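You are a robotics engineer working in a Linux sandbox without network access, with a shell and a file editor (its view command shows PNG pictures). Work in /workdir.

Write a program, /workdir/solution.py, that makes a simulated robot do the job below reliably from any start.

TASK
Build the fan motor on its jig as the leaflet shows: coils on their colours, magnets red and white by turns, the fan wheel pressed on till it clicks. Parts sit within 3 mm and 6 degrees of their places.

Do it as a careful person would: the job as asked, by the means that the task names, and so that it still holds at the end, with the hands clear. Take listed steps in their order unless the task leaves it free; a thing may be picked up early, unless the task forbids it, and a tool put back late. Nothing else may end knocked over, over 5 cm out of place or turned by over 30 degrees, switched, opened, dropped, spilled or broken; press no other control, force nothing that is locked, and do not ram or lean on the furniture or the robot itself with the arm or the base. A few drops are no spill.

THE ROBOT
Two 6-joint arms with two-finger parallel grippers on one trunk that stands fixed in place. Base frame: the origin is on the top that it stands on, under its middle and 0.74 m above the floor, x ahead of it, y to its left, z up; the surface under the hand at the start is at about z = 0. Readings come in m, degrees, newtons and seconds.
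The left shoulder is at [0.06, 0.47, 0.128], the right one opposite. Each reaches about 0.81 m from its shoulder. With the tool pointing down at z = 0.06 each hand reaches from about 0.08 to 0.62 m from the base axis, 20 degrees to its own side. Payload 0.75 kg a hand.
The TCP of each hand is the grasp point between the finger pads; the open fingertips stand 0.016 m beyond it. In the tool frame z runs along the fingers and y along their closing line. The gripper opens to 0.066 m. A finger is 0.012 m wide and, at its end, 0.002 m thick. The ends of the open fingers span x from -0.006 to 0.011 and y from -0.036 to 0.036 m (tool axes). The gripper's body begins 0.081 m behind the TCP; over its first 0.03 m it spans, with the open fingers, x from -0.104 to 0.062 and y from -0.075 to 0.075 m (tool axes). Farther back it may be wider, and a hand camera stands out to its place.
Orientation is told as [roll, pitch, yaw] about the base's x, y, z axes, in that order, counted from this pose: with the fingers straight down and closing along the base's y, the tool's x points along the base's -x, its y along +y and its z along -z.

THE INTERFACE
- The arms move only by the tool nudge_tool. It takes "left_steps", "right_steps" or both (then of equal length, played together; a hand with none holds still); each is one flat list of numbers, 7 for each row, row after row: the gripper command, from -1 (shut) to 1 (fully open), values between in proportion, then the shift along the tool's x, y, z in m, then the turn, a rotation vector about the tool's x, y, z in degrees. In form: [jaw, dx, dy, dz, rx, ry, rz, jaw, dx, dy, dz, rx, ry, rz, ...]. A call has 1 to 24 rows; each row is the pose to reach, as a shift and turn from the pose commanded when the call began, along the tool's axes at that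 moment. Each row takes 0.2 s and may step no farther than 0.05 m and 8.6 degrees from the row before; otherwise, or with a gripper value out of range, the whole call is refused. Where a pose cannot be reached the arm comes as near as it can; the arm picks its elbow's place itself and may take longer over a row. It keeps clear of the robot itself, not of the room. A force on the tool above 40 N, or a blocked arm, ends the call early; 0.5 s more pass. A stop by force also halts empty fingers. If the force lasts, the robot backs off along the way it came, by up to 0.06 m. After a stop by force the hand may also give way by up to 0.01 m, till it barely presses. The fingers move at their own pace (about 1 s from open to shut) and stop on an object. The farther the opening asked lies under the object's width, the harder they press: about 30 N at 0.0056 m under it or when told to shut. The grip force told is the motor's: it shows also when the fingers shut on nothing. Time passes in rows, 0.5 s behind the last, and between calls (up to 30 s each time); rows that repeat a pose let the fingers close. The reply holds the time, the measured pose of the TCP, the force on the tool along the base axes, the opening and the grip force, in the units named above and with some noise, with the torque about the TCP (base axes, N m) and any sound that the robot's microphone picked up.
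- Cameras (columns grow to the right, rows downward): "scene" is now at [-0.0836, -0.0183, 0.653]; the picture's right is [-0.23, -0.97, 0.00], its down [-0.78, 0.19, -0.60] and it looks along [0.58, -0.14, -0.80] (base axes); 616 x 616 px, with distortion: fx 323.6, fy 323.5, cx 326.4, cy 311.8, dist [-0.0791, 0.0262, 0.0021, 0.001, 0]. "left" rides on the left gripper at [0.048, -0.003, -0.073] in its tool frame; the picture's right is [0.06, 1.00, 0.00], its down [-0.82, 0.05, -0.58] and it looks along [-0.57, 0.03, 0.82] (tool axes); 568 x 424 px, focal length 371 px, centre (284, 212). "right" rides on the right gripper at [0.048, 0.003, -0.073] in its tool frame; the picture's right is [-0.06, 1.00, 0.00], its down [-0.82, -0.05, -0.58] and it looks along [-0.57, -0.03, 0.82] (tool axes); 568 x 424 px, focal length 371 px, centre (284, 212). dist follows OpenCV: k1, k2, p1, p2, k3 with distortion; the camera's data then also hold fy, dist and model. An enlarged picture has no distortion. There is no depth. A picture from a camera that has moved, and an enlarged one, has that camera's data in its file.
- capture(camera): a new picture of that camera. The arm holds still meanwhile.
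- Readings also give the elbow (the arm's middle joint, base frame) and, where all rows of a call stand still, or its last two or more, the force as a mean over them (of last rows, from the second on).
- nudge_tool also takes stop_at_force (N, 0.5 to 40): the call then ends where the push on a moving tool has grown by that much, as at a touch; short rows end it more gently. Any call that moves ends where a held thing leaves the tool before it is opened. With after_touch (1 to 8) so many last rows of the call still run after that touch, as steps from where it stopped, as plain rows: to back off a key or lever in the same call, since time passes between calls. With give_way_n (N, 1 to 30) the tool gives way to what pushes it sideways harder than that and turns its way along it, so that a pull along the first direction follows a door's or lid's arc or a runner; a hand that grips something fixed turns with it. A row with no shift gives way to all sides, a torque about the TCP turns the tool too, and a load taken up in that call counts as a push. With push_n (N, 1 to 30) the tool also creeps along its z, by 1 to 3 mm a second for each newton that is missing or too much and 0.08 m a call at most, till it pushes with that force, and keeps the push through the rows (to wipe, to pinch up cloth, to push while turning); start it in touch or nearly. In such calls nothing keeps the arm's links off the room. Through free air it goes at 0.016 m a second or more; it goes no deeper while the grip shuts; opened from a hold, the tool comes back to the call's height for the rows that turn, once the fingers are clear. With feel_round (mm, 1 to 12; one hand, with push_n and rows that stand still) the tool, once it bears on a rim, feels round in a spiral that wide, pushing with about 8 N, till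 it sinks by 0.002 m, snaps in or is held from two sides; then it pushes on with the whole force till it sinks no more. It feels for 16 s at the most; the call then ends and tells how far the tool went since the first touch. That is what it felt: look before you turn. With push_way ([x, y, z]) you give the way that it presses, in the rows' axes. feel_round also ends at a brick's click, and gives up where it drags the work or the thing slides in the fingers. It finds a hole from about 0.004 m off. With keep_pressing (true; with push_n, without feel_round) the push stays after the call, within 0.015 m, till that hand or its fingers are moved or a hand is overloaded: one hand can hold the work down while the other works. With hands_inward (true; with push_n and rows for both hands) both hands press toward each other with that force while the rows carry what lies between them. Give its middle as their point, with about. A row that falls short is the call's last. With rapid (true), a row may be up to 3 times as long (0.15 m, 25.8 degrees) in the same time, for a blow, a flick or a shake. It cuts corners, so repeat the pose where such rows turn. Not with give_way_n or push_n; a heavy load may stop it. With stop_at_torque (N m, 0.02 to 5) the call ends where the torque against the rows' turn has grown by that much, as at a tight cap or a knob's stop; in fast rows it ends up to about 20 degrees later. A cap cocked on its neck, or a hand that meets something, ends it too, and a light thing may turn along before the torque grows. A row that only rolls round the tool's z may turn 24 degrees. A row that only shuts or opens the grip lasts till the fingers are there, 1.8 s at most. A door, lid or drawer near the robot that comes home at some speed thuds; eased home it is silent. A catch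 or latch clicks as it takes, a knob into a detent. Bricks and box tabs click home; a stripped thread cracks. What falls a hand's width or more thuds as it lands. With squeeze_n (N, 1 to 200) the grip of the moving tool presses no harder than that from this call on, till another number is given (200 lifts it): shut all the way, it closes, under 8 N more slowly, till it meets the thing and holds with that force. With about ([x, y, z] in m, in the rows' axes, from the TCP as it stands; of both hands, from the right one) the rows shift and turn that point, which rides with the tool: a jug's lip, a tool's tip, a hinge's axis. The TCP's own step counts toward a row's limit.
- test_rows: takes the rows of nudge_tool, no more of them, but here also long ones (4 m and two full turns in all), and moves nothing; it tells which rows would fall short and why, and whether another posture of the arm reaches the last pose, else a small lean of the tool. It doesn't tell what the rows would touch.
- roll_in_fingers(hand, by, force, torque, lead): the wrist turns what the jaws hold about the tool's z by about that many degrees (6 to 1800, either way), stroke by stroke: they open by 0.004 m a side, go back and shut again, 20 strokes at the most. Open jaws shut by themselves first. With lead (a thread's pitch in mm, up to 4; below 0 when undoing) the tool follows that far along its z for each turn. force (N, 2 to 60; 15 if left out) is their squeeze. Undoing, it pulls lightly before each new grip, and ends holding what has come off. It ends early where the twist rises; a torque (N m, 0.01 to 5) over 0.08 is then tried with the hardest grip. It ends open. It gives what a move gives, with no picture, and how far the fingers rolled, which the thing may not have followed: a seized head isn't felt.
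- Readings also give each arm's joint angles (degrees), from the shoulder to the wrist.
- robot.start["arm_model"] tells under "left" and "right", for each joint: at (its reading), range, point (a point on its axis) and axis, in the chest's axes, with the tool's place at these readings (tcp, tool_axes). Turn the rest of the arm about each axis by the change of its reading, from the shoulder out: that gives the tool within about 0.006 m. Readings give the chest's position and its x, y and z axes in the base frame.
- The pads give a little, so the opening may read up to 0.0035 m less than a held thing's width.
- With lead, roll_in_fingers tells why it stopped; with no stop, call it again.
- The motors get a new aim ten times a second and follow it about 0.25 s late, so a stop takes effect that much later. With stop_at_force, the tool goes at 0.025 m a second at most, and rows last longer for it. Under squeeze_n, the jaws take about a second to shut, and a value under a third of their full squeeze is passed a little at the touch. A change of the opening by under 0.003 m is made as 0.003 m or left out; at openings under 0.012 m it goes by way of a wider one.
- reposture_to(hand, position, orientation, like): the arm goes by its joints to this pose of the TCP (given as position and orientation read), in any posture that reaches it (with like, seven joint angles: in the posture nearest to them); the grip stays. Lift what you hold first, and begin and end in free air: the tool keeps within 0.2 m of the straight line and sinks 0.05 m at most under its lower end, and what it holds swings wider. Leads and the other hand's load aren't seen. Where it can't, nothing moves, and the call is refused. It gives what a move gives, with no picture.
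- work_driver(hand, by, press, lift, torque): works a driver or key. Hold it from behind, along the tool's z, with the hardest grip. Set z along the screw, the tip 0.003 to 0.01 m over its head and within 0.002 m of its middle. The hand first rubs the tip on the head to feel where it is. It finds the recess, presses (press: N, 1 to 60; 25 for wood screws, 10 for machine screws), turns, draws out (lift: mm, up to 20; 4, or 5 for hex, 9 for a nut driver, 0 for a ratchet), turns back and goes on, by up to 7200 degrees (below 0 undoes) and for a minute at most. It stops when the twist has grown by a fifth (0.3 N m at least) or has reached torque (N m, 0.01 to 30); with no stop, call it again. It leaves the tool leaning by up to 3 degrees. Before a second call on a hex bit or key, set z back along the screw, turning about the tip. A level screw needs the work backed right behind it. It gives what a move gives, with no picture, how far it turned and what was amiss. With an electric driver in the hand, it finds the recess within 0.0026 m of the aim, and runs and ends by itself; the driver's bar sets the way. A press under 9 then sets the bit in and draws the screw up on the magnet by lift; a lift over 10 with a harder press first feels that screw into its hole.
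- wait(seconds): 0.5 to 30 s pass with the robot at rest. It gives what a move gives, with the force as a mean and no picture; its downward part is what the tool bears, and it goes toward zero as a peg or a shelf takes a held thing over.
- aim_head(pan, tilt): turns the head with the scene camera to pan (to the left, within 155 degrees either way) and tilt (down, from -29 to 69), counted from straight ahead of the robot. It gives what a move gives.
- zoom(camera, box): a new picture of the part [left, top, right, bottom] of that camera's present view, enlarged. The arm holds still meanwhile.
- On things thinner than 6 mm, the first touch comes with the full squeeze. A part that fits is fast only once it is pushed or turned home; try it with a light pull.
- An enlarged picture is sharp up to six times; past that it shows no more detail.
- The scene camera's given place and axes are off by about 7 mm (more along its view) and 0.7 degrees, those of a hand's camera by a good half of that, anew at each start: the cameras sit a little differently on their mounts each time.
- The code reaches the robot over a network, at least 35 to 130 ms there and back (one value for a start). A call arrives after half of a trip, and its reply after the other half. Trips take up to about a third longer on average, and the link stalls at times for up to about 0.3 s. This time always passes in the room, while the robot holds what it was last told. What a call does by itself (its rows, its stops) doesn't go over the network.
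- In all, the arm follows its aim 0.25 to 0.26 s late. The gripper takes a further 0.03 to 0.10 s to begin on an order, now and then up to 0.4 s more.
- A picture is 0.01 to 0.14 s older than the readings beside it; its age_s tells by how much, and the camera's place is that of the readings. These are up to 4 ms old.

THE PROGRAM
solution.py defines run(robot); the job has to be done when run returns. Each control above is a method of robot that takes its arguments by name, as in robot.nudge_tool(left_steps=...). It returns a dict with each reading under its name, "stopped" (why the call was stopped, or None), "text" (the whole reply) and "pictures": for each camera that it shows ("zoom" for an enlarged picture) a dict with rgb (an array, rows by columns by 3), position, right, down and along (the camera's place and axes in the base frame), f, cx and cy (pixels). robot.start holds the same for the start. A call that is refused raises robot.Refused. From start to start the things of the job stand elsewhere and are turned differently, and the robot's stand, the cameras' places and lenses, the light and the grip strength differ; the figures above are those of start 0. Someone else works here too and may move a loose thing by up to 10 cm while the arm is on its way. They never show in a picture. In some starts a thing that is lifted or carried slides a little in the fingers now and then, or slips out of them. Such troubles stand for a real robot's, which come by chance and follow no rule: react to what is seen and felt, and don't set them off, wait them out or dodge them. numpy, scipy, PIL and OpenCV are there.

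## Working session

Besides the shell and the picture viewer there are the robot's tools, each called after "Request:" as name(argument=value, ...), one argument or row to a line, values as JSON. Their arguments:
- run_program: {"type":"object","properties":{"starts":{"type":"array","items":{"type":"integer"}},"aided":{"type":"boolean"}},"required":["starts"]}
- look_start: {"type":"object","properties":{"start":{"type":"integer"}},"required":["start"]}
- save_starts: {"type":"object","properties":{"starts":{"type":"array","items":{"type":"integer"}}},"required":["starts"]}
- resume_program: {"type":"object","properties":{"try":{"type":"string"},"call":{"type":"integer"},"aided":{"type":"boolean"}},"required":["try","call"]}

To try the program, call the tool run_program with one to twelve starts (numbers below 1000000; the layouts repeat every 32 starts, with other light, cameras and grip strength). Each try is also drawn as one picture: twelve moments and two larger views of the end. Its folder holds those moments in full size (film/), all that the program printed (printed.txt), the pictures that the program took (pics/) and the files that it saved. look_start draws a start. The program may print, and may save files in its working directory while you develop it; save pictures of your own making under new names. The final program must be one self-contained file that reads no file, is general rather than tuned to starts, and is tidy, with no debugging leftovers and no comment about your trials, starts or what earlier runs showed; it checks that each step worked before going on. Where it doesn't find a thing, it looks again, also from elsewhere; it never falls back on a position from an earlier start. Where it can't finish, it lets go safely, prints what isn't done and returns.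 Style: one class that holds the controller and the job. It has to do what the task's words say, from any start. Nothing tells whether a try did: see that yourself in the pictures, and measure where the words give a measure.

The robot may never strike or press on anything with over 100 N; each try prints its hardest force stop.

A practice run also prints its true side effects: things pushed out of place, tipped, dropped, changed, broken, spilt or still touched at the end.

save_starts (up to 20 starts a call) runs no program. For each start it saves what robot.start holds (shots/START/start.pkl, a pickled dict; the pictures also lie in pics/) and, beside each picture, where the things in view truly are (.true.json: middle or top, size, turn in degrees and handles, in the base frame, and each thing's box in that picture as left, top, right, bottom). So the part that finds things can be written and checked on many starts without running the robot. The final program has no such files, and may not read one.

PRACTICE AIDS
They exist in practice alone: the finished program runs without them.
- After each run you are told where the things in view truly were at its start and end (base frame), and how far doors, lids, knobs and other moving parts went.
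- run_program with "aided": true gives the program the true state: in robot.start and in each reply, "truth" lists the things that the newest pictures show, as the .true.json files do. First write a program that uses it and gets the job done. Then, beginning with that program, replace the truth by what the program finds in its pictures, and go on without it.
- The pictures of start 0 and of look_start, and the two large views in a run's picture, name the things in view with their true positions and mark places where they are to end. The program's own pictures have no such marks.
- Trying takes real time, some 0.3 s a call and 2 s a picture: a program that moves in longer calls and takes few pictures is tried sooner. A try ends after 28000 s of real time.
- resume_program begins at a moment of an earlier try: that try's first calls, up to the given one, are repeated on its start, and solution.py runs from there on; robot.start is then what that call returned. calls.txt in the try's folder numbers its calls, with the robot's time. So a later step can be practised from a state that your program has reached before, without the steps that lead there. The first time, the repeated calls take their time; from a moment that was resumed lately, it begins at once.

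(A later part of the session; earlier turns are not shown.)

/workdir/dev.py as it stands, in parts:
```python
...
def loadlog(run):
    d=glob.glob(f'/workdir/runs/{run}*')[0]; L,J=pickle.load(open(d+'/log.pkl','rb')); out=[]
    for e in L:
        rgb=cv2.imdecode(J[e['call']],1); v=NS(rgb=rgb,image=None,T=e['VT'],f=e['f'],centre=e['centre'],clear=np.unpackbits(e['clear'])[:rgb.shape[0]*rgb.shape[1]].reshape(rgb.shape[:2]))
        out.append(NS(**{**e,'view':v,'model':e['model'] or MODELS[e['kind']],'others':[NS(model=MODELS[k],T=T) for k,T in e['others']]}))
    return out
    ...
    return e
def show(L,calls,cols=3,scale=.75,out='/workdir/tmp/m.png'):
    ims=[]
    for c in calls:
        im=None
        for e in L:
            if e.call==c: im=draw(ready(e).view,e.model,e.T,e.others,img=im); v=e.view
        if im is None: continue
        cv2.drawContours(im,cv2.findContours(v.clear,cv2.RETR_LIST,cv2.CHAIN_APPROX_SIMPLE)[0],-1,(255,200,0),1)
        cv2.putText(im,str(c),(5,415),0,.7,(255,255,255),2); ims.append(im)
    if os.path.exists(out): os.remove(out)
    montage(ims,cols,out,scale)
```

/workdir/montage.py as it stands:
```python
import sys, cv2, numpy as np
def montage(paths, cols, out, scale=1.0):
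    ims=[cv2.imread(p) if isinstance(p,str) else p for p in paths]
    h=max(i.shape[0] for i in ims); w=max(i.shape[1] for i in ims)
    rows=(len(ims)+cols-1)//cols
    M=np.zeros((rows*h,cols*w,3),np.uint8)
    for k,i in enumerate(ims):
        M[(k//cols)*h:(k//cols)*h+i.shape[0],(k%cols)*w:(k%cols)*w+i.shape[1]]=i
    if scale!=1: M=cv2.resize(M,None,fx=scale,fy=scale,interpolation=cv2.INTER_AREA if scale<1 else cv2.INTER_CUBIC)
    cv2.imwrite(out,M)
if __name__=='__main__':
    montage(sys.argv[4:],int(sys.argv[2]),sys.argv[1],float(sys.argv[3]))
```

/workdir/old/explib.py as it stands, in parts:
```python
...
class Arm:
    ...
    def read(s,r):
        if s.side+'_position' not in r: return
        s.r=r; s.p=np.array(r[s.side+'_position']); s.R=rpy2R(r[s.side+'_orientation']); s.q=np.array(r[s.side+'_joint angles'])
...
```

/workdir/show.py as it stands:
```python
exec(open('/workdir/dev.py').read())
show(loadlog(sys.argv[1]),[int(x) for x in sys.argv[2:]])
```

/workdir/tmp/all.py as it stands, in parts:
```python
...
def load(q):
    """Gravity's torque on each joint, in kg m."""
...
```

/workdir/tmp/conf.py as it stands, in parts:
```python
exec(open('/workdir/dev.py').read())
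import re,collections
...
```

Request:
run_program(
  starts=[96,97,98,99,100,101,102,105],
  aided=true,
)

```text
start 96: the program ran to its end; ended at 706 s after 716 calls; force stops 0; side effects: none; picture: runs/028_start96/film.png
truly, at the start (base frame, m): stator board middle [0.17, -0.012, 0.017], turned 92.0 degrees; red coil middle [0.341, 0.045, 0.008], turned -57.0 degrees; yellow coil middle [0.444, 0.068, 0.008], turned -79.0 degrees; blue coil middle [0.307, 0.183, 0.008], turned 11.0 degrees; red coil middle [0.291, 0.229, 0.008], turned -114.0 degrees; yellow coil middle [0.352, 0.147, 0.008], turned 53.0 degrees; blue coil middle [0.245, 0.194, 0.008], turned -102.0 degrees; red coil middle [0.486, 0.287, 0.008], turned 32.0 degrees; yellow coil middle [0.233, 0.296, 0.008], turned -66.0 degrees; blue coil middle [0.318, 0.335, 0.008], turned -37.0 degrees; double row bearing middle [0.349, 0.29, 0.006], turned 116.0 degrees; rotor disc middle [0.136, -0.235, 0.014], turned 36.0 degrees; red magnet middle [0.166, -0.342, 0.007], turned 170.0 degrees; white magnet middle [0.169, -0.536, 0.007], turned -168.0 degrees; red magnet middle [0.21, -0.417, 0.007], turned -76.0 degrees; white magnet middle [0.277, -0.397, 0.007], turned -77.0 degrees
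truly, at the end (base frame, m): stator board middle [0.339, -0.1, 0.029], turned -90.0 degrees; red coil middle [0.302, -0.1, 0.025], turned -47.0 degrees; yellow coil middle [0.31, -0.124, 0.025], turned -100.0 degrees; blue coil middle [0.375, -0.087, 0.025], turned 6.0 degrees; red coil middle [0.359, -0.067, 0.025], turned -123.0 degrees; yellow coil middle [0.376, -0.113, 0.025], turned 33.0 degrees; blue coil middle [0.333, -0.138, 0.025], turned 156.0 degrees; red coil middle [0.358, -0.133, 0.025], turned -7.0 degrees; yellow coil middle [0.333, -0.062, 0.025], turned -123.0 degrees; blue coil middle [0.311, -0.075, 0.025], turned -124.0 degrees; double row bearing middle [0.34, -0.1, 0.041], turned 86.0 degrees; rotor disc middle [0.34, -0.1, 0.048], turned 30.0 degrees; red magnet middle [0.308, -0.081, 0.045], turned -26.0 degrees; white magnet middle [0.341, -0.062, 0.045], turned -36.0 degrees; red magnet middle [0.34, -0.138, 0.045], turned -81.0 degrees; white magnet middle [0.308, -0.118, 0.045], turned 54.0 degrees
The fan motor is built.
t=958 built 20 clicked True notseated 0 setdown 0

start 97: the program ran to its end; ended at 241 s after 254 calls; force stops 0; side effects: none; picture: runs/028_start97/film.png
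truly, at the start (base frame, m): stator board middle [0.251, 0.119, 0.017], turned -124.0 degrees; red coil middle [0.28, 0.365, 0.008], turned -90.0 degrees; yellow coil middle [0.366, 0.131, 0.008], turned 120.0 degrees; blue coil middle [0.479, 0.149, 0.008], turned 85.0 degrees; red coil middle [0.288, 0.301, 0.008], turned 171.0 degrees; yellow coil middle [0.343, 0.347, 0.008], turned -96.0 degrees; blue coil middle [0.224, 0.258, 0.008], turned 132.0 degrees; red coil middle [0.356, 0.406, 0.008], turned 53.0 degrees; yellow coil middle [0.232, 0.388, 0.008], turned -8.0 degrees; blue coil middle [0.155, 0.295, 0.008], turned -16.0 degrees; double row bearing middle [0.25, -0.186, 0.006], turned 146.0 degrees; rotor disc middle [0.127, -0.16, 0.014], turned 162.0 degrees; red magnet middle [0.264, -0.402, 0.007], turned -133.0 degrees; white magnet middle [0.052, -0.345, 0.007], turned -84.0 degrees; red magnet middle [0.426, -0.361, 0.007], turned -98.0 degrees; white magnet middle [0.233, -0.46, 0.007], turned -41.0 degrees
truly, at the end (base frame, m): stator board middle [0.34, -0.05, 0.029], turned -90.0 degrees; red coil middle [0.158, 0.036, 0.01], turned -153.0 degrees; yellow coil middle [0.366, 0.131, 0.008], turned 120.0 degrees; blue coil middle [0.479, 0.149, 0.008], turned 85.0 degrees; red coil middle [0.302, -0.05, 0.025], turned 142.0 degrees; yellow coil middle [0.343, 0.347, 0.008], turned -96.0 degrees; blue coil middle [0.224, 0.258, 0.008], turned 132.0 degrees; red coil middle [0.358, -0.083, 0.025], turned -18.0 degrees; yellow coil middle [0.232, 0.388, 0.008], turned -8.0 degrees; blue coil middle [0.155, 0.295, 0.008], turned -16.0 degrees; double row bearing middle [0.25, -0.186, 0.006], turned 146.0 degrees; rotor disc middle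 [0.127, -0.16, 0.014], turned 162.0 degrees; red magnet middle [0.264, -0.402, 0.007], turned -133.0 degrees; white magnet middle [0.052, -0.345, 0.007], turned -84.0 degrees; red magnet middle [0.426, -0.361, 0.007], turned -98.0 degrees; white magnet middle [0.233, -0.46, 0.007], turned -41.0 degrees
t=359 built 4 clicked False notseated 0 setdown 1

start 98: the program ran to its end; ended at 332 s after 348 calls; force stops 0; side effects: none; picture: runs/028_start98/film.png
truly, at the start (base frame, m): stator board middle [0.152, 0.198, 0.017], turned 5.0 degrees; red coil middle [0.331, 0.252, 0.008], turned 109.0 degrees; yellow coil middle [0.257, 0.178, 0.008], turned 31.0 degrees; blue coil middle [0.411, 0.207, 0.008], turned 81.0 degrees; red coil middle [0.29, 0.222, 0.008], turned 164.0 degrees; yellow coil middle [0.414, 0.346, 0.008], turned 5.0 degrees; blue coil middle [0.293, 0.378, 0.008], turned -130.0 degrees; red coil middle [0.386, 0.421, 0.008], turned -85.0 degrees; yellow coil middle [0.236, 0.369, 0.008], turned -150.0 degrees; blue coil middle [0.27, 0.424, 0.008], turned -71.0 degrees; double row bearing middle [0.023, 0.282, 0.006], turned -26.0 degrees; rotor disc middle [0.166, 0.011, 0.014], turned -136.0 degrees; red magnet middle [0.156, -0.265, 0.007], turned 84.0 degrees; white magnet middle [0.22, -0.302, 0.007], turned 3.0 degrees; red magnet middle [0.247, -0.215, 0.007], turned -110.0 degrees; white magnet middle [0.22, -0.357, 0.007], turned 68.0 degrees
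truly, at the end (base frame, m): stator board middle [0.34, 0.001, 0.029], turned -89.0 degrees; red coil middle [0.359, -0.032, 0.025], turned 129.0 degrees; yellow coil middle [0.376, -0.012, 0.025], turned 1.0 degrees; blue coil middle [0.411, 0.207, 0.008], turned 81.0 degrees; red coil middle [0.302, 0.001, 0.025], turned 144.0 degrees; yellow coil middle [0.303, 0.118, 0.01], turned 121.0 degrees; blue coil middle [0.293, 0.378, 0.008], turned -130.0 degrees; red coil middle [0.359, 0.033, 0.025], turned 142.0 degrees; yellow coil middle [0.311, -0.023, 0.025], turned 24.0 degrees; blue coil middle [0.27, 0.424, 0.008], turned -71.0 degrees; double row bearing middle [0.023, 0.282, 0.006], turned -26.0 degrees; rotor disc middle [0.166, 0.011, 0.014], turned -136.0 degrees; red magnet middle [0.156, -0.265, 0.007], turned 84.0 degrees; white magnet middle [0.22, -0.302, 0.007], turned 3.0 degrees; red magnet middle [0.247, -0.215, 0.007], turned -110.0 degrees; white magnet middle [0.22, -0.357, 0.007], turned 68.0 degrees
t=474 built 7 clicked False notseated 3 setdown 0

start 99: the program ran to its end; ended at 936 s after 1034 calls; force stops 0; side effects: none; picture: runs/028_start99/film.png
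truly, at the start (base frame, m): stator board middle [0.387, 0.113, 0.017], turned 1.0 degrees; red coil middle [0.063, 0.065, 0.008], turned -155.0 degrees; yellow coil middle [0.198, 0.168, 0.008], turned -102.0 degrees; blue coil middle [0.259, 0.172, 0.008], turned 103.0 degrees; red coil middle [0.173, 0.239, 0.008], turned -67.0 degrees; yellow coil middle [0.384, 0.328, 0.008], turned -96.0 degrees; blue coil middle [0.111, 0.166, 0.008], turned -25.0 degrees; red coil middle [0.444, 0.282, 0.008], turned 9.0 degrees; yellow coil middle [0.256, 0.246, 0.008], turned 176.0 degrees; blue coil middle [0.346, 0.258, 0.008], turned -122.0 degrees; double row bearing middle [0.151, -0.054, 0.006], turned 70.0 degrees; rotor disc middle [0.121, -0.211, 0.014], turned -38.0 degrees; red magnet middle [0.095, -0.351, 0.007], turned 118.0 degrees; white magnet middle [0.217, -0.392, 0.007], turned -28.0 degrees; red magnet middle [0.165, -0.331, 0.007], turned 41.0 degrees; white magnet middle [0.255, -0.463, 0.007], turned 59.0 degrees
truly, at the end (base frame, m): stator board middle [0.29, -0.051, 0.029], turned -90.0 degrees; red coil middle [0.309, -0.018, 0.025], turned -22.0 degrees; yellow coil middle [0.283, -0.013, 0.025], turned -42.0 degrees; blue coil middle [0.262, -0.027, 0.025], turned 44.0 degrees; red coil middle [0.252, -0.051, 0.025], turned -77.0 degrees; yellow coil middle [0.261, -0.075, 0.025], turned -145.0 degrees; blue coil middle [0.283, -0.088, 0.025], turned 106.0 degrees; red coil middle [0.309, -0.083, 0.025], turned -69.0 degrees; yellow coil middle [0.326, -0.064, 0.025], turned 136.0 degrees; blue coil middle [0.326, -0.038, 0.025], turned 171.0 degrees; double row bearing middle [0.29, -0.051, 0.041], turned 63.0 degrees; rotor disc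 middle [0.291, -0.051, 0.048], turned -30.0 degrees; red magnet middle [0.324, -0.069, 0.045], turned 97.0 degrees; white magnet middle [0.258, -0.032, 0.045], turned 1.0 degrees; red magnet middle [0.258, -0.07, 0.045], turned 31.0 degrees; white magnet middle [0.29, -0.088, 0.045], turned 106.0 degrees
Not done: fan wheel on the rotor disc.
t=1266 built 19 clicked False notseated 6 setdown 0

start 100: the program ran to its end; ended at 900 s after 1053 calls; force stops 0; side effects: none; picture: runs/028_start100/film.png
truly, at the start (base frame, m): stator board middle [0.373, 0.06, 0.017], turned -59.0 degrees; red coil middle [0.195, 0.129, 0.008], turned -2.0 degrees; yellow coil middle [0.2, 0.198, 0.008], turned -127.0 degrees; blue coil middle [0.286, 0.211, 0.008], turned 121.0 degrees; red coil middle [0.371, 0.208, 0.008], turned -22.0 degrees; yellow coil middle [0.369, 0.268, 0.008], turned -15.0 degrees; blue coil middle [0.19, 0.254, 0.008], turned -79.0 degrees; red coil middle [0.463, 0.3, 0.008], turned -20.0 degrees; yellow coil middle [0.116, 0.258, 0.008], turned -116.0 degrees; blue coil middle [0.325, 0.312, 0.008], turned -123.0 degrees; double row bearing middle [0.196, -0.021, 0.006], turned -19.0 degrees; rotor disc middle [0.528, -0.406, 0.014], turned 92.0 degrees; red magnet middle [0.179, -0.351, 0.007], turned -53.0 degrees; white magnet middle [0.31, -0.497, 0.007], turned -119.0 degrees; red magnet middle [0.273, -0.439, 0.007], turned -78.0 degrees; white magnet middle [0.323, -0.554, 0.007], turned 29.0 degrees
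truly, at the end (base frame, m): stator board middle [0.34, -0.099, 0.029], turned -90.0 degrees; red coil middle [0.301, -0.1, 0.025], turned 1.0 degrees; yellow coil middle [0.375, -0.113, 0.025], turned -157.0 degrees; blue coil middle [0.376, -0.086, 0.025], turned 111.0 degrees; yellow coil middle [0.311, -0.124, 0.025], turned -44.0 degrees; blue coil middle [0.311, -0.075, 0.025], turned -139.0 degrees; red coil middle [0.358, -0.067, 0.025], turned -103.0 degrees; yellow coil middle [0.333, -0.062, 0.025], turned -110.0 degrees; blue coil middle [0.333, -0.137, 0.025], turned 33.0 degrees; double row bearing middle [0.34, -0.099, 0.041], turned -41.0 degrees; rotor disc middle [0.34, -0.099, 0.048], turned 150.0 degrees; red magnet middle [0.307, -0.118, 0.045], turned -82.0 degrees; white magnet middle [0.373, -0.08, 0.045], turned -67.0 degrees; red magnet middle [0.34, -0.061, 0.045], turned -37.0 degrees; white magnet middle [0.307, -0.08, 0.045], turned 98.0 degrees; red magnet middle [0.373, -0.117, 0.045], turned -41.0 degrees
The fan motor is built.
t=1252 built 20 clicked True notseated 6 setdown 0

start 101: the program ran to its end; ended at 334 s after 327 calls; force stops 0; side effects: none; picture: runs/028_start101/film.png
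truly, at the start (base frame, m): stator board middle [0.192, 0.066, 0.017], turned -152.0 degrees; red coil middle [0.378, 0.101, 0.008], turned 84.0 degrees; yellow coil middle [0.351, 0.155, 0.008], turned 141.0 degrees; blue coil middle [0.276, 0.197, 0.008], turned 74.0 degrees; red coil middle [0.345, 0.356, 0.008], turned -96.0 degrees; yellow coil middle [0.326, 0.282, 0.008], turned 171.0 degrees; blue coil middle [0.073, 0.241, 0.008], turned -130.0 degrees; red coil middle [0.465, 0.455, 0.008], turned -80.0 degrees; yellow coil middle [0.239, 0.441, 0.008], turned -86.0 degrees; blue coil middle [0.286, 0.484, 0.008], turned 14.0 degrees; double row bearing middle [0.269, -0.158, 0.006], turned -27.0 degrees; rotor disc middle [0.087, -0.134, 0.014], turned -135.0 degrees; red magnet middle [0.305, -0.206, 0.007], turned 24.0 degrees; white magnet middle [0.188, -0.405, 0.007], turned 141.0 degrees; red magnet middle [0.231, -0.28, 0.007], turned -117.0 degrees; white magnet middle [0.268, -0.372, 0.007], turned -21.0 degrees
truly, at the end (base frame, m): stator board middle [0.34, -0.001, 0.029], turned -90.0 degrees; red coil middle [0.36, 0.032, 0.025], turned 144.0 degrees; yellow coil middle [0.24, 0.01, 0.01], turned 95.0 degrees; blue coil middle [0.276, 0.197, 0.008], turned 74.0 degrees; red coil middle [0.302, -0.001, 0.025], turned -145.0 degrees; yellow coil middle [0.326, 0.282, 0.008], turned 171.0 degrees; blue coil middle [0.073, 0.241, 0.008], turned -130.0 degrees; red coil middle [0.359, -0.034, 0.025], turned -167.0 degrees; yellow coil middle [0.239, 0.441, 0.008], turned -86.0 degrees; blue coil middle [0.286, 0.484, 0.008], turned 14.0 degrees; double row bearing middle [0.269, -0.158, 0.006], turned -27.0 degrees; rotor disc middle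 [0.087, -0.134, 0.014], turned -135.0 degrees; red magnet middle [0.305, -0.206, 0.007], turned 24.0 degrees; white magnet middle [0.188, -0.405, 0.007], turned 141.0 degrees; red magnet middle [0.231, -0.28, 0.007], turned -117.0 degrees; white magnet middle [0.268, -0.372, 0.007], turned -21.0 degrees
Not done: yellow coil on the stator board, yellow coil on the stator board, yellow coil on the stator board, blue coil on the stator board, blue coil on the stator board, blue coil on the stator board, bearing on the stator board, rotor disc on the stator board, red magnet on the rotor disc, red magnet on the rotor disc, red magnet on the rotor disc, white magnet on the rotor disc, white magnet on the rotor disc, white magnet on the rotor disc, fan wheel on the rotor disc.
t=488 built 5 clicked False notseated 3 setdown 0

start 102: the program ran to its end; ended at 738 s after 741 calls; force stops 0; side effects: none; picture: runs/028_start102/film.png
truly, at the start (base frame, m): stator board middle [0.429, 0.205, 0.017], turned 67.0 degrees; red coil middle [0.199, 0.158, 0.008], turned 146.0 degrees; yellow coil middle [0.246, 0.107, 0.008], turned -106.0 degrees; blue coil middle [0.227, 0.241, 0.008], turned 30.0 degrees; red coil middle [0.346, 0.336, 0.008], turned 113.0 degrees; yellow coil middle [0.312, 0.19, 0.008], turned -103.0 degrees; blue coil middle [0.248, 0.305, 0.008], turned 175.0 degrees; red coil middle [0.457, 0.35, 0.008], turned -123.0 degrees; yellow coil middle [0.236, 0.354, 0.008], turned -27.0 degrees; blue coil middle [0.231, 0.463, 0.008], turned 99.0 degrees; double row bearing middle [0.398, -0.128, 0.006], turned -169.0 degrees; rotor disc middle [0.154, -0.119, 0.014], turned -29.0 degrees; red magnet middle [0.141,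 -0.236, 0.007], turned 6.0 degrees; white magnet middle [0.274, -0.276, 0.007], turned -73.0 degrees; red magnet middle [0.233, -0.308, 0.007], turned 2.0 degrees; white magnet middle [0.142, -0.314, 0.007], turned 176.0 degrees
truly, at the end (base frame, m): stator board middle [0.291, -0.05, 0.029], turned -90.0 degrees; red coil middle [0.31, -0.017, 0.025], turned -164.0 degrees; yellow coil middle [0.326, -0.062, 0.025], turned -125.0 degrees; blue coil middle [0.327, -0.037, 0.025], turned 21.0 degrees; red coil middle [0.253, -0.05, 0.025], turned 74.0 degrees; yellow coil middle [0.284, -0.013, 0.025], turned -47.0 degrees; blue coil middle [0.285, -0.088, 0.025], turned -174.0 degrees; red coil middle [0.309, -0.082, 0.025], turned 164.0 degrees; yellow coil middle [0.262, -0.074, 0.025], turned -58.0 degrees; blue coil middle [0.262, -0.026, 0.025], turned -11.0 degrees; rotor disc middle [0.291, -0.049, 0.048], turned -29.0 degrees; red magnet middle [0.324, -0.029, 0.045], turned -10.0 degrees; white magnet middle [0.29, -0.011, 0.045], turned -62.0 degrees; red magnet middle [0.258, -0.03, 0.045], turned -1.0 degrees; white magnet middle [0.258, -0.068, 0.045], turned 103.0 degrees; fan wheel middle [0.291, -0.049, 0.065], turned -90.0 degrees
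The fan motor is built.
t=956 built 20 clicked True notseated 0 setdown 0

start 105: the program ran to its end; ended at 303 s after 286 calls; force stops 0; side effects: none; picture: runs/028_start105/film.png
truly, at the start (base frame, m): stator board middle [0.208, 0.101, 0.017], turned -109.0 degrees; red coil middle [0.073, 0.159, 0.008], turned 15.0 degrees; yellow coil middle [0.332, 0.16, 0.008], turned -110.0 degrees; blue coil middle [0.436, 0.202, 0.008], turned 62.0 degrees; red coil middle [0.348, 0.22, 0.008], turned -122.0 degrees; yellow coil middle [0.477, 0.372, 0.008], turned -21.0 degrees; blue coil middle [0.115, 0.353, 0.008], turned -29.0 degrees; red coil middle [0.45, 0.444, 0.008], turned -77.0 degrees; yellow coil middle [0.384, 0.357, 0.008], turned -2.0 degrees; blue coil middle [0.386, 0.447, 0.008], turned -40.0 degrees; double row bearing middle [0.479, 0.008, 0.006], turned -65.0 degrees; rotor disc middle [0.175, -0.069, 0.014], turned 157.0 degrees; red magnet middle [0.165, -0.359, 0.007], turned 139.0 degrees; white magnet middle [0.296, -0.294, 0.007], turned 38.0 degrees; red magnet middle [0.282, -0.115, 0.007], turned -71.0 degrees; white magnet middle [0.424, -0.243, 0.007], turned -95.0 degrees
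truly, at the end (base frame, m): stator board middle [0.34, 0.001, 0.029], turned -90.0 degrees; red coil middle [0.196, 0.067, 0.01], turned 93.0 degrees; yellow coil middle [0.332, 0.16, 0.008], turned -110.0 degrees; blue coil middle [0.436, 0.202, 0.008], turned 62.0 degrees; red coil middle [0.302, 0.001, 0.025], turned -131.0 degrees; yellow coil middle [0.477, 0.372, 0.008], turned -21.0 degrees; blue coil middle [0.115, 0.353, 0.008], turned -29.0 degrees; red coil middle [0.474, 0.43, 0.01], turned -53.0 degrees; yellow coil middle [0.384, 0.357, 0.008], turned -2.0 degrees; blue coil middle [0.386, 0.447, 0.008], turned -40.0 degrees; double row bearing middle [0.479, 0.008, 0.006], turned -65.0 degrees; rotor disc middle [0.175, -0.069, 0.014], turned 157.0 degrees; red magnet middle [0.165, -0.359, 0.007], turned 139.0 degrees; white magnet middle [0.296, -0.294, 0.007], turned 38.0 degrees; red magnet middle [0.282, -0.115, 0.007], turned -71.0 degrees; white magnet middle [0.424, -0.243, 0.007], turned -95.0 degrees
t=446 built 3 clicked False notseated 3 setdown 0
```

```bash
cd /workdir && python3 rep.py 028 175 | grep -v "FREE_H\|TURNED\|PRESSED\|slipped out\|lock locate_held" | sed 's/#[0-9]* *//' | awk '{printf "%s%s", ($0 ~ /^(==|DROPPED)/ ? "\n" : " | "), $0}' | sed 's/, \[\(0\|-0\)[.0-9]*, [.0-9]*\], [-0-9.]*, /, /g' | cut -c1-900
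```

```text
== 028_start100 | PRINT Trouble: no hand gets the red coil to its place.
DROPPED red coil 11 12 [17 32 68] | NOT SEATED red coil [355.1 -69.9 67.1] -20 [] | NOT SEATED red coil [355.1 -69.9 67.1] -20 [] | NOT SEATED red coil [355.1 -69.9 67.1] -20 [] | HUNTED red coil ('[370.3 53.5 -0.5]', 3, 0, [([0.372, 0.056, 0.008], 0)]) t=271 | TRUTH [([0.301, -0.1, 0.025], 0), ([0.359, -0.132, 0.025], 0), ([0.372, 0.056, 0.008], 0)]
DROPPED yellow coil 1 13 [-186 308 68] | HUNTED yellow coil ('[120.5 252.4 0.8]', 0, 0, [([0.119, 0.255, 0.008], 0)]) t=432 | TRUTH [([0.375, -0.114, 0.025], 0), ([0.311, -0.125, 0.025], 0), ([0.119, 0.255, 0.008], 0)]
DROPPED yellow coil 6 13 [-99 184 64] | HUNTED yellow coil ('[219.8 133.6 1.3]', 0, 0, [([0.22, 0.138, 0.008], 180)]) t=478 | TRUTH [([0.375, -0.114, 0.025], 0), ([0.311, -0.125, 0.025], 0), ([0.22, 0.138, 0.008], 180)] | PRINT Trouble: no hand gets the blue coil to its place.
DROPPED rotor disc 6 13 [86 -140 69] | HUNTED rotor disc ('[455.6 -297.4 -0.8]', 23, 0, [([0.458, -0.294, 0.014], 0)]) t=793 | TRUTH [([0.458, -0.294, 0.014], 0)]
DROPPED red magnet 2 9 [-120 -175 78] | HUNTED red magnet ('[185.1 -328.1 1.5]', 0, 3, [([0.188, -0.326, 0.007], 0)]) t=919 | TRUTH [([0.188, -0.326, 0.007], 0), ([0.339, -0.063, 0.045], 0)]
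DROPPED red magnet 4 8 [-77 -97 77] | HUNTED red magnet ('[229.9 -248.6 1.4]', 1, 3, [([0.233, -0.246, 0.007], 0)]) t=959 | TRUTH [([0.233, -0.246, 0.007], 0), ([0.339, -0.063, 0.045], 0), ([0.436, -0.413, 0.007], 0)]
DROPPED fan wheel 3 6 [0 -57 82] | NOT SEATED fan wheel [338.1 -159.4 82.1] 50 [] | NOT SEATED fan wheel [338.1 -159.4 82.1] 50 [] | NOT SEATED fan wheel [338.1 -159.4 82.1] 50 [] | HUNTED fan wheel ('[339.1 -231.7 6.3]', 35, 7, []) t=1168 | TRUTH []
== 028_start101
DROPPED yellow coil 6 7 [-32 -24 68] | NOT SEATED yellow coil [317.3 -17.6 68.6] -10 [] | NOT SEATED yellow coil [317.3 -17.6 68.6] -10 [] | NOT SEATED yellow coil [317.3 -17.6 68.6] -10 [] | HUNTED yellow coil ('[340.6 41.8 0.2]', 2, 19, []) t=266 | TRUTH [([0.24, 0.01, 0.01], 90), ([0.326, 0.282, 0.008], 0), ([0.239, 0.441, 0.008], 0)] | lock locate_loose yellow coil s0.00 n0 [0.0 0.0 0.0] [0.0 0.0 0.0] | PRINT Trouble: the yellow coil is not where it was seen. | HUNTED yellow coil ('[382.6 -2.2 1.2]', 3, 18, []) t=321 | TRUTH [([0.24, 0.01, 0.01], 90), ([0.326, 0.282, 0.008], 0), ([0.239, 0.441, 0.008], 0)] | lock locate_loose yellow coil s0.58 n7 [0.1 -0.6 0.3] [1.3 -0.6 -0.2] | PRINT Trouble: the yellow coil is not where it was seen. | HUNTED yellow coil None t=370 | TRUTH [([0.24, 0.01, 0.01], 90), ([0.326, 0.282, 0.008], 0), ([0.239, 0.441, 0.008], 0)] | lock locate_loose yellow c
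== 028_start102 | lower 6 floor 3 [-0.5 0.2 2.3] F [-2.1, 2.3, 0.4] | lock locate_loose yellow coil s0.00 n0 [0.0 0.0 0.0] [0.0 0.0 0.0] | PRINT Trouble: the yellow coil is not where it was seen.
DROPPED yellow coil 3 7 [17 86 67] | HUNTED yellow coil ('[330.0 76.1 -0.1]', 0, 0, [([0.329, 0.071, 0.008], 0)]) t=399 | TRUTH [([0.326, -0.062, 0.025], 0), ([0.329, 0.071, 0.008], 0), ([0.261, -0.074, 0.025], 0)]
DROPPED red magnet 4 10 [-57 -86 78] | HUNTED red magnet ('[223.8 -162.7 -0.8]', 0, 0, [([0.22, -0.167, 0.007], 0)]) t=676 | TRUTH [([0.22, -0.167, 0.007], 0), ([0.233, -0.308, 0.007], 0)]
== 028_start105
DROPPED stator board 5 6 [0 2 57] | NOT SEATED stator board [335.9 13.6 57.3] 0 [] | NOT SEATED stator board [335.9 13.6 57.3] 0 [] | NOT SEATED stator board [335.9 13.6 57.3] 0 [] | HUNTED stator board ('[269.3 67.3 16.5]', -14, 17, [([0.27, 0.057, 0.034], 18)]) t=132 | TRUTH [([0.27, 0.057, 0.034], 18)]
DROPPED red coil 7 10 [-83 32 67] | HUNTED red coil None t=243 | TRUTH [([0.196, 0.067, 0.01], 90), ([0.348, 0.22, 0.008], 0), ([0.45, 0.444, 0.008], 0)] | survey missing ['red coil'] [('jig', '[335 12]', 0), ('fan wheel', '[382 -120]', 10), ('rotor disc', '[175 -57]', 7), ('red magnet', '[280 -101]', 0), ('white magnet', '[ | lock locate_loose red coil s0.02 n1 [-2.1 -0.3 -0.1] [0.2 -0.3 0.0] | PRINT Trouble: the red coil is no longer in its place. | survey missing ['red coil'] [('jig', '[335 12]', 0), ('fan wheel', '[382 -120]', 10), ('rotor disc', '[175 -57]', 7), ('white magnet', '[423 -225]', 0), ('red magnet', '[ | TEXT nudge_tool stopped in row 4 (left hand): the held thing left the tool; the commanded pose is now the measured one ['stopped in row 4 (left hand): the held thing le
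DROPPED red coil 6 15 [92 339 65] | HUNTED red coil None t=402 | TRUTH [([0.196, 0.067, 0.01], 90), ([0.302, 0.001, 0.025], 0), ([0.474, 0.43, 0.01], 90)] | survey missing ['red coil', 'red coil'] [('jig', '[335 12]', 0), ('fan wheel', '[382 -120]', 10), ('rotor disc', '[175 -57]', 7), ('white magnet', '[423 -225]', 0), ('red | WOULD COMB red coil
== 028_start96 | HUNTED stator board ('[342.5 -95.1 11.6]', 0, 0, [([0.34, -0.1, 0.029], 0)]) t=119 | TRUTH [([0.34, -0.1, 0.029], 0)]
DROPPED yellow coil 5 13 [-64 228 66] | HUNTED yellow coil ('[268.7 193.2 0.4]', 0, 0, [([0.266, 0.189, 0.008], 0)]) t=338 | TRUTH [([0.31, -0.124, 0.025], 0), ([0.376, -0.112, 0.025], 0), ([0.266, 0.189, 0.008], 0)] | lower 3 floor 0 [0.5 1.8 10.9] F [-0.3, 0.9, 12.1] | lower 3 floor 0 [0.8 0.9 11.4] F [-0.9, -1.8, 11.4] | lower 3 floor 0 [0.9 -0.2 0.7] F [0.5, -0.3, 0.0] | TEXT nudge_tool None ['heard: thud']
DROPPED red magnet 4 11 [-79 -123 78] | HUNTED red magnet ('[217.0 -254.6 -2.7]', 0, 1, [([0.214, -0.259, 0.007], 0)]) t=662 | TRUTH [([0.214, -0.259, 0.007], 0), ([0.21, -0.417, 0.007], 0)]
== 028_start97
DROPPED red coil 8 14 [-51 143 66] | HUNTED red coil None t=151 | TRUTH [([0.158, 0.036, 0.01], 90), ([0.288, 0.301, 0.008], 0), ([0.356, 0.406, 0.008], 0)] | survey missing ['red coil'] [('jig', '[338 -55]', 0), ('fan wheel', '[380 -230]', 9), ('rotor disc', '[120 -165]', 12), ('white magnet', '[228 -467]', 0), ('white magnet' | PRINT Trouble: row 1 steps farther than a row can; nothing moved. | Traceback (most recent call last): | SETDOWN red coil [430 360] | survey missing ['red coil'] [('jig', '[338 -55]', 0), ('fan wheel', '[380 -230]', 9), ('rotor disc', '[120 -165]', 12), ('white magnet', '[228 -467]', 0), ('white magnet' | WOULD COMB red coil
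== 028_start98
DROPPED red coil 6 13 [30 212 66] | HUNTED red coil None t=210 | TRUTH [([0.359, -0.032, 0.025], 0), ([0.302, 0.001, 0.025], 0), ([0.367, 0.321, 0.008], 180)]
DROPPED yellow coil 10 13 [-17 32 67] | NOT SEATED yellow coil [323.4 40.5 66.9] -36 [] | NOT SEATED yellow coil [323.4 40.5 66.9] -36 [] | NOT SEATED yellow coil [323.4 40.5 66.9] -36 [] | HUNTED yellow coil None t=303 | TRUTH [([0.257, 0.178, 0.008], 0), ([0.303, 0.118, 0.01], 90), ([0.236, 0.369, 0.008], 0)] | survey missing ['yellow coil'] [('jig', '[340 10]', 0), ('fan wheel', '[382 -202]', 17), ('rotor disc', '[170 17]', 14), ('white magnet', '[225 -290]', 0), ('red magnet',
DROPPED yellow coil 6 14 [-71 166 68] | HUNTED yellow coil None t=376 | TRUTH [([0.257, 0.178, 0.008], 0), ([0.303, 0.118, 0.01], 90), ([0.31, 0.265, 0.008], 180)] | survey missing ['yellow coil'] [('jig', '[340 10]', 0), ('fan wheel', '[382 -200]', 17), ('rotor disc', '[170 17]', 14), ('white magnet', '[226 -290]', 0), ('red magnet', | WOULD COMB yellow coil
== 028_start99 | PRINT Trouble: no hand gets the yellow coil to its place.
DROPPED blue coil 3 11 [-111 122 66] | HUNTED blue coil None t=489 | TRUTH [([0.259, 0.172, 0.008], 0), ([0.086, 0.083, 0.008], 180), ([0.346, 0.258, 0.008], 0)]
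DROPPED blue coil 2 10 [47 218 68] | HUNTED blue coil ('[380.7 193.7 1.0]', 0, 1, [([0.384, 0.189, 0.008], 180)]) t=571 | TRUTH [([0.259, 0.172, 0.008], 0), ([0.283, -0.088, 0.025], 180), ([0.384, 0.189, 0.008], 180)]
DROPPED bearing 1 5 [-80 0 67] | NOT SEATED bearing [208.3 -46.7 67.9] -8 [] | NOT SEATED bearing [208.3 -46.7 67.9] -8 [] | NOT SEATED bearing [208.3 -46.7 67.9] -8 [] | HUNTED bearing ('[158.3 -49.7 -0.4]', 0, 3, [([0.161, -0.053, 0.006], 0)]) t=700 | TRUTH [([0.161, -0.053, 0.006], 0)] | lock locate_loose rotor disc s0.09 n17 [5.6 4.8 0.7] [0.2 -0.2 1.2] | PRINT Trouble: the rotor disc is no longer in its place.
DROPPED rotor disc 3 10 [-107 -130 66] | HUNTED rotor disc ('[162.4 -232.1 -0.5]', 51, 0, [([0.164, -0.235, 0.014], 0)]) t=829 | TRUTH [([0.164, -0.235, 0.014], 0)] | TEXT nudge_tool None ['heard: thud']
DROPPED red magnet 1 13 [43 -274 79] | HUNTED red magnet ('[338.3 -377.7 -0.8]', 0, 1, []) t=920 | TRUTH [([0.095, -0.351, 0.007], 0), ([0.165, -0.331, 0.007], 0)]
DROPPED fan wheel 6 7 [-1 1 83] | NOT SEATED fan wheel [287.4 -45.8 83.1] 59 [] | NOT SEATED fan wheel [287.4 -45.8 83.1] 59 [] | NOT SEATED fan wheel [287.4 -45.8 83.1] 59 [] | HUNTED fan wheel None t=1178 | TRUTH [] | lock locate_loose fan wheel s0.39 n47 [-4.5 4.4 -0.0] [0.1 -0.0 -1.1] | PRINT Trouble: the fan wheel is not where it was seen. | lock locate_loose fan wheel s0.43 n52 [-5.1 3.9 -0.1] [0.1 0.0 -0.8] | PRINT Trouble: the fan wheel is not where it was seen. | lock locate_loose fan wheel s0.37 n45 [-4.1 4.5 0.1] [0.1 0.0 -0.9] | PRINT Trouble: the fan wheel is not where it was seen. | lock locate_loose fan wheel s0.42 n51 [-4.9 4.0 0.0] [0.0 -0.0 -0.9] | PRINT Trouble: the fan wheel is not where it was seen. | lock locate_loose fan wheel s0.37 n44 [-4.6 4.6 -0.1] [0.1 0.0 -0.9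] | PRINT Trouble: the fan wheel is not where it was seen. | PRINT Not done: fan wheel on the rotor d
```

```bash
cd /workdir && grep -n -A12 "Traceback" runs/028_start97/log.txt | cut -c1-140 | head -30; grep -B8 "steps farther" runs/028_start97/log.txt | cut -c1-140; grep -B5 -A5 "held thing left" runs/028_start105/log.txt | cut -c1-150; grep -h "TEXT test_rows" runs/028_start{100,99}/log.txt | sed 's/^#[0-9]* *//; s/short by.*//' | sort | uniq -c | sort -rn | head -6
```

```text
74:#175 Traceback (most recent call last):
75-  File "solution.py", line 1406, in build
76-    self.do_step(self.steps_left()[0])
77-    ~~~~~~~~~~~~^^^^^^^^^^^^^^^^^^^^^^
78-  File "solution.py", line 1467, in g
79-    try: r=f(s,*a,**k)
80-           ~^^^^^^^^^^
81-  File "solution.py", line 1352, in do_step
82-    self.put(plan, step)
83-    ~~~~~~~~^^^^^^^^^^^^
84-  File "solution.py", line 1523, in _put2
85-    try: return _put(s,plan,step)
86-                ~~~~^^^^^^^^^^^^^
#163    lock confirm red coil s0.94 n77 [0.2 -0.7 -0.0] [-0.2 0.1 0.0]
#163 SEATED red coil [299.6 -55.6 16.7] 0 [([0.302, -0.051, 0.025], [0.017, 0.033], 142.0, 0)]
#167    lock locate_loose red coil s0.94 n77 [9.6 -2.4 0.2] [0.3 0.3 -0.0]
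#167 PICK red coil left [360 401 0] cost 4.6 lean 21 pick -20 place -90 lift 3 t=246
#169    lock locate_loose red coil s0.90 n74 [-0.7 -0.5 0.4] [0.0 -0.1 0.0]
#171    settle 2 [0.1 -0.2 0.6]
#172    gap 0.0 -> 19.0 [-2.2 -0.7 -1.3]
#174    lock locate_held red coil s0.81 n67 [0.4 0.0 1.5] [-0.2 -0.7 0.0]
#175 PRINT Trouble: row 1 steps farther than a row can; nothing moved.
--
                    ~~~~~~~~~~~~~~~~~~^^^^^^^^^^^^^^^^^^^^^^^^^^^^^^^^^^^^^^^^^^^^^
  File "solution.py", line 1442, in call
    r=getattr(s._r,name)(**k); _N[0]+=1
           ~~~~~~~~~~~~^^
Refused: row 1 steps farther than a row can; nothing moved
#235 PICK red coil left [439 457 -0] cost 2.0 lean 15 pick 0 place -90 lift 3 t=381
#237    lock locate_loose red coil s0.93 n74 [0.3 -0.3 -0.7] [0.2 -0.7 0.0]
#240    settle 3 [0.6 0.4 -0.2]
#241    gap 0.0 -> 19.2 [-0.0 -0.4 0.2]
#243    lock locate_held red coil s0.86 n69 [0.4 0.1 -0.6] [0.3 -0.2 0.0]
#245   TEXT nudge_tool stopped in row 4 (left hand): the held thing left the tool; the commanded pose is now the measured one ['stopped in row 4 (left
#245 DROPPED red coil 6 15 [92 339 65]
#246 PRINT Trouble: the red coil slipped out of the left hand.
#246 FREE_HANDS [('left', 'red coil', 0.0), ('right', None, 66.0)]
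#247    gap 5.0 -> 6.0 [1.0 0.0 0.0]
#254 HUNTED red coil None t=402
    109 TEXT test_rows None ['left hand would fall short: row 4, 5 (row 4: joint 6 at its end (1 is at the shoulder); 
    100 TEXT test_rows None ['left hand would fall short: row 4, 5, 6, 7, 8, 9, 10, 11, 12 (row 4: joint 6 at its end (1 is at the shoulder); 
     47 TEXT test_rows None ['left hand would fall short: row 4 (row 4: joint 6 at its end (1 is at the shoulder); 
     41 TEXT test_rows None ['left hand would fall short: row 4, 6, 7, 8, 9, 10, 11, 12 (row 4: joint 6 at its end (1 is at the shoulder); 
     35 TEXT test_rows None ['left hand would fall short: row 4, 7, 8, 9, 10, 11, 12 (row 4: joint 6 at its end (1 is at the shoulder); 
     16 TEXT test_rows None ['left hand would fall short: row 4, 8, 9, 10, 11, 12 (row 4: joint 6 at its end (1 is at the shoulder); 
```

```bash
cd /workdir && cat > tmp/hu.py <<'E'
exec(open('/workdir/dev.py').read())
ims=[]
for a in sys.argv[1:]:
    run,i,j=a.split(':'); H=pickle.load(open(glob.glob(f'runs/{run}*')[0]+'/hunts.pkl','rb'))[int(i)]
    im=np.ascontiguousarray(H[0][int(j)]['rgb'][...,::-1]); cv2.putText(im,a[-10:]+' '+H[1],(5,415),0,.7,(255,255,255),2); ims.append(im)
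montage(ims,3,'tmp/m.png',.7)
E
python3 tmp/hu.py 028_start99:-1:0 028_start99:-1:1 028_start101:0:0 028_start105:0:0 028_start105:1:0 028_start99:1:0
```

```text
(no output)
```

View /workdir/tmp/m.png

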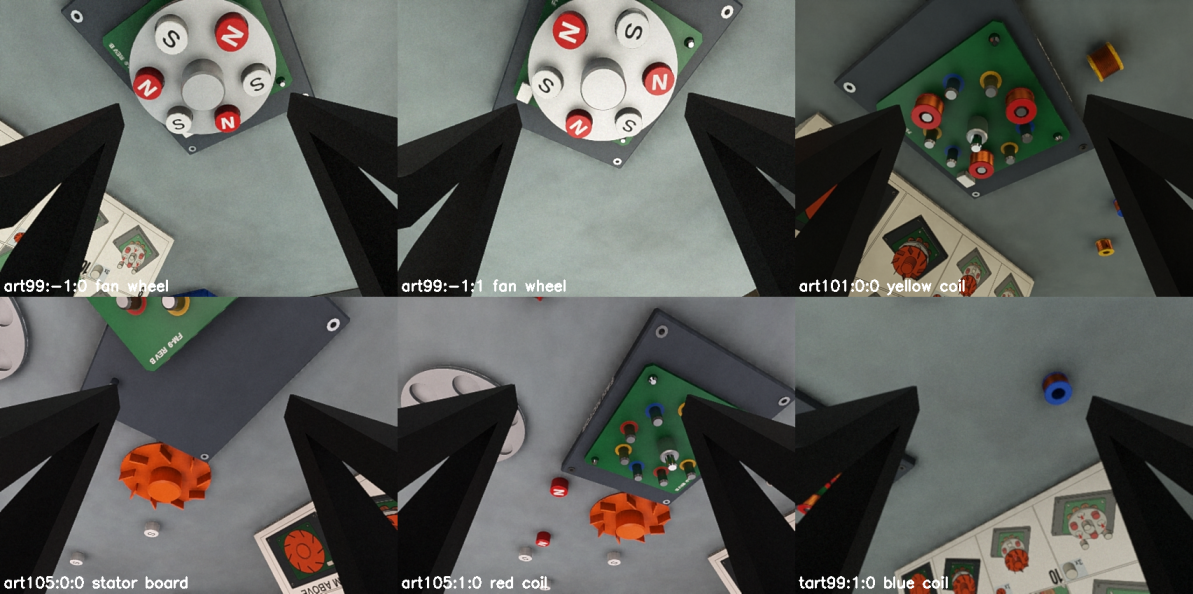

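```bash
cd /workdir && awk '/PICK rotor/{f=1} f{print} /SEATED rotor/{exit}' runs/028_start96/log.txt | cut -c1-120; grep -h "from_head" runs/028_*/log.txt | grep -v jig | awk '{print $4,$6,$7,$8,$9,$10}' | tr '\n' ';' | cut -c1-1800; c=$(grep "locate_loose fan" runs/028_start99/log.txt | tail -1 | cut -d' ' -f1 | tr -d '#'); python3 show.py 028_start99 $c
```

```text
#421 PICK rotor disc right [139 -231 -0] cost 0.0 lean 0 pick 70 place 64 lift 0 t=550
#423    lock locate_loose rotor disc s0.82 n147 [-0.0 0.4 -0.6] [0.1 -0.0 0.2]
#426    settle 3 [0.4 -0.6 -0.9]
#427    gap 0.0 -> 28.7 [-0.0 0.5 0.0]
#429    lock locate_held rotor disc s0.73 n105 [-0.2 -0.7 -2.2] [-0.1 -0.3 -0.1]
#432    lock locate_held rotor disc s0.74 n107 [-0.3 -0.7 -2.1] [-0.1 -0.2 -0.1]
#433    lock locate_held_from_head jig s0.97 n191 [-9.9 1.6 14.0] [-0.1 0.6 0.1]
#433    lock locate_held_from_head rotor disc s0.60 n140 [0.7 0.5 0.2] [-0.1 0.0 -0.0]
#434    settle 1 [-0.2 -0.1 -0.3]
#435    lock locate_held rotor disc s0.73 n105 [-0.3 -0.7 -2.1] [-0.1 -0.1 -0.1]
#436    lock locate_held_from_head jig s0.97 n197 [-9.9 1.5 13.9] [-0.1 0.6 0.1]
#436    lock locate_held_from_head rotor disc s0.60 n139 [0.3 0.2 0.1] [-0.0 -0.0 0.0]
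#439    settle 3 [-0.1 0.1 -1.8]
#441    lower 2 floor 0 [0.9 1.0 11.4] F [-0.3, 0.1, 12.4]
#443    lock locate_held rotor disc s0.73 n105 [-0.5 -1.1 -2.0] [-1.2 0.5 -0.1]
#444    lock locate_held_from_head jig s0.96 n194 [-9.9 1.6 14.0] [-0.1 0.6 0.1]
#444    lock locate_held_from_head rotor disc s0.58 n134 [0.5 0.3 0.2] [-0.1 0.0 0.1]
#445    settle 1 [0.2 0.4 -0.2]
#448    lower 3 floor 0 [0.5 1.8 10.9] F [-0.3, 0.9, 12.1]
#450    lock locate_held rotor disc s0.75 n106 [-1.0 -1.9 -2.0] [-3.5 1.9 -0.1]
#451    lock locate_held_from_head jig s0.96 n195 [-9.9 1.6 14.0] [-0.1 0.6 0.1]
#451    lock locate_held_from_head rotor disc s0.55 n128 [0.4 0.2 0.1] [-0.1 -0.1 0.0]
#453    settle 2 [-0.2 -0.5 -0.3]
#456    lower 3 floor 0 [0.8 0.9 11.4] F [-0.9, -1.8, 11.4]
#458    lock locate_held rotor disc s0.76 n108 [-1.0 -1.9 -2.0] [-3.8 2.1 -0.2]
#459    lock locate_held_from_head jig s0.97 n197 [-9.9 1.6 14.0] [-0.1 0.6 0.1]
#459    lock locate_held_from_head rotor disc s0.54 n125 [0.2 0.4 0.0] [-0.1 0.0 0.0]
#463    settle 4 [0.2 0.0 -0.0]
#466    lower 3 floor 0 [0.9 -0.2 0.7] F [0.5, -0.3, 0.0]
#467    gap 34.7 -> 34.8 [0.7 1.0 1.4]
#470    lock locate_built jig s0.96 n131 [-0.4 -0.4 -0.1] [0.0 -0.0 -0.1]
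#470    lock confirm rotor disc s0.89 n197 [0.1 -0.5 -0.3] [0.2 -0.0 0.1]
#470 SEATED rotor disc [342.5 -95.5 34.4] 0 [([0.34, -0.1, 0.048], [0.035, 0.062], 30.0, 0)]
stator s0.61 n220 [-0.3 -0.7 -0.2];stator s0.61 n220 [-0.1 -0.5 -0.1];rotor s0.58 n136 [-0.6 0.2 -0.2];rotor s0.59 n137 [-0.4 0.6 -0.1];fan s0.63 n84 [0.7 0.6 -0.0];fan s0.64 n86 [0.3 0.4 -0.1];stator s0.65 n235 [0.0 -0.1 0.0];stator s0.65 n236 [0.0 0.0 0.1];stator s0.69 n232 [0.3 0.1 -0.1];stator s0.68 n231 [0.2 0.1 0.0];rotor s0.56 n132 [0.1 0.6 -0.1];rotor s0.54 n127 [-0.0 0.6 -0.1];fan s0.69 n92 [0.0 0.6 -0.1];fan s0.68 n92 [-0.1 0.5 -0.1];stator s0.69 n251 [-0.1 0.1 -0.1];stator s0.70 n251 [0.0 -0.2 -0.0];stator s0.78 n280 [0.3 -0.2 0.1];rotor s0.60 n140 [0.7 0.5 0.2];rotor s0.60 n139 [0.3 0.2 0.1];rotor s0.58 n134 [0.5 0.3 0.2];rotor s0.55 n128 [0.4 0.2 0.1];rotor s0.54 n125 [0.2 0.4 0.0];fan s0.69 n93 [-0.2 0.5 -0.1];fan s0.69 n93 [-0.2 0.5 -0.1];stator s0.57 n192 [0.4 -0.2 0.1];stator s0.56 n189 [0.6 -0.3 0.2];stator s0.70 n252 [-0.1 -0.1 -0.1];stator s0.69 n250 [-0.0 -0.4 0.0];stator s0.68 n231 [-0.4 0.1 -0.2];stator s0.68 n231 [-0.1 -0.1 -0.1];rotor s0.54 n128 [-0.0 -0.2 -0.1];rotor s0.54 n127 [0.0 -0.4 -0.0];
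```

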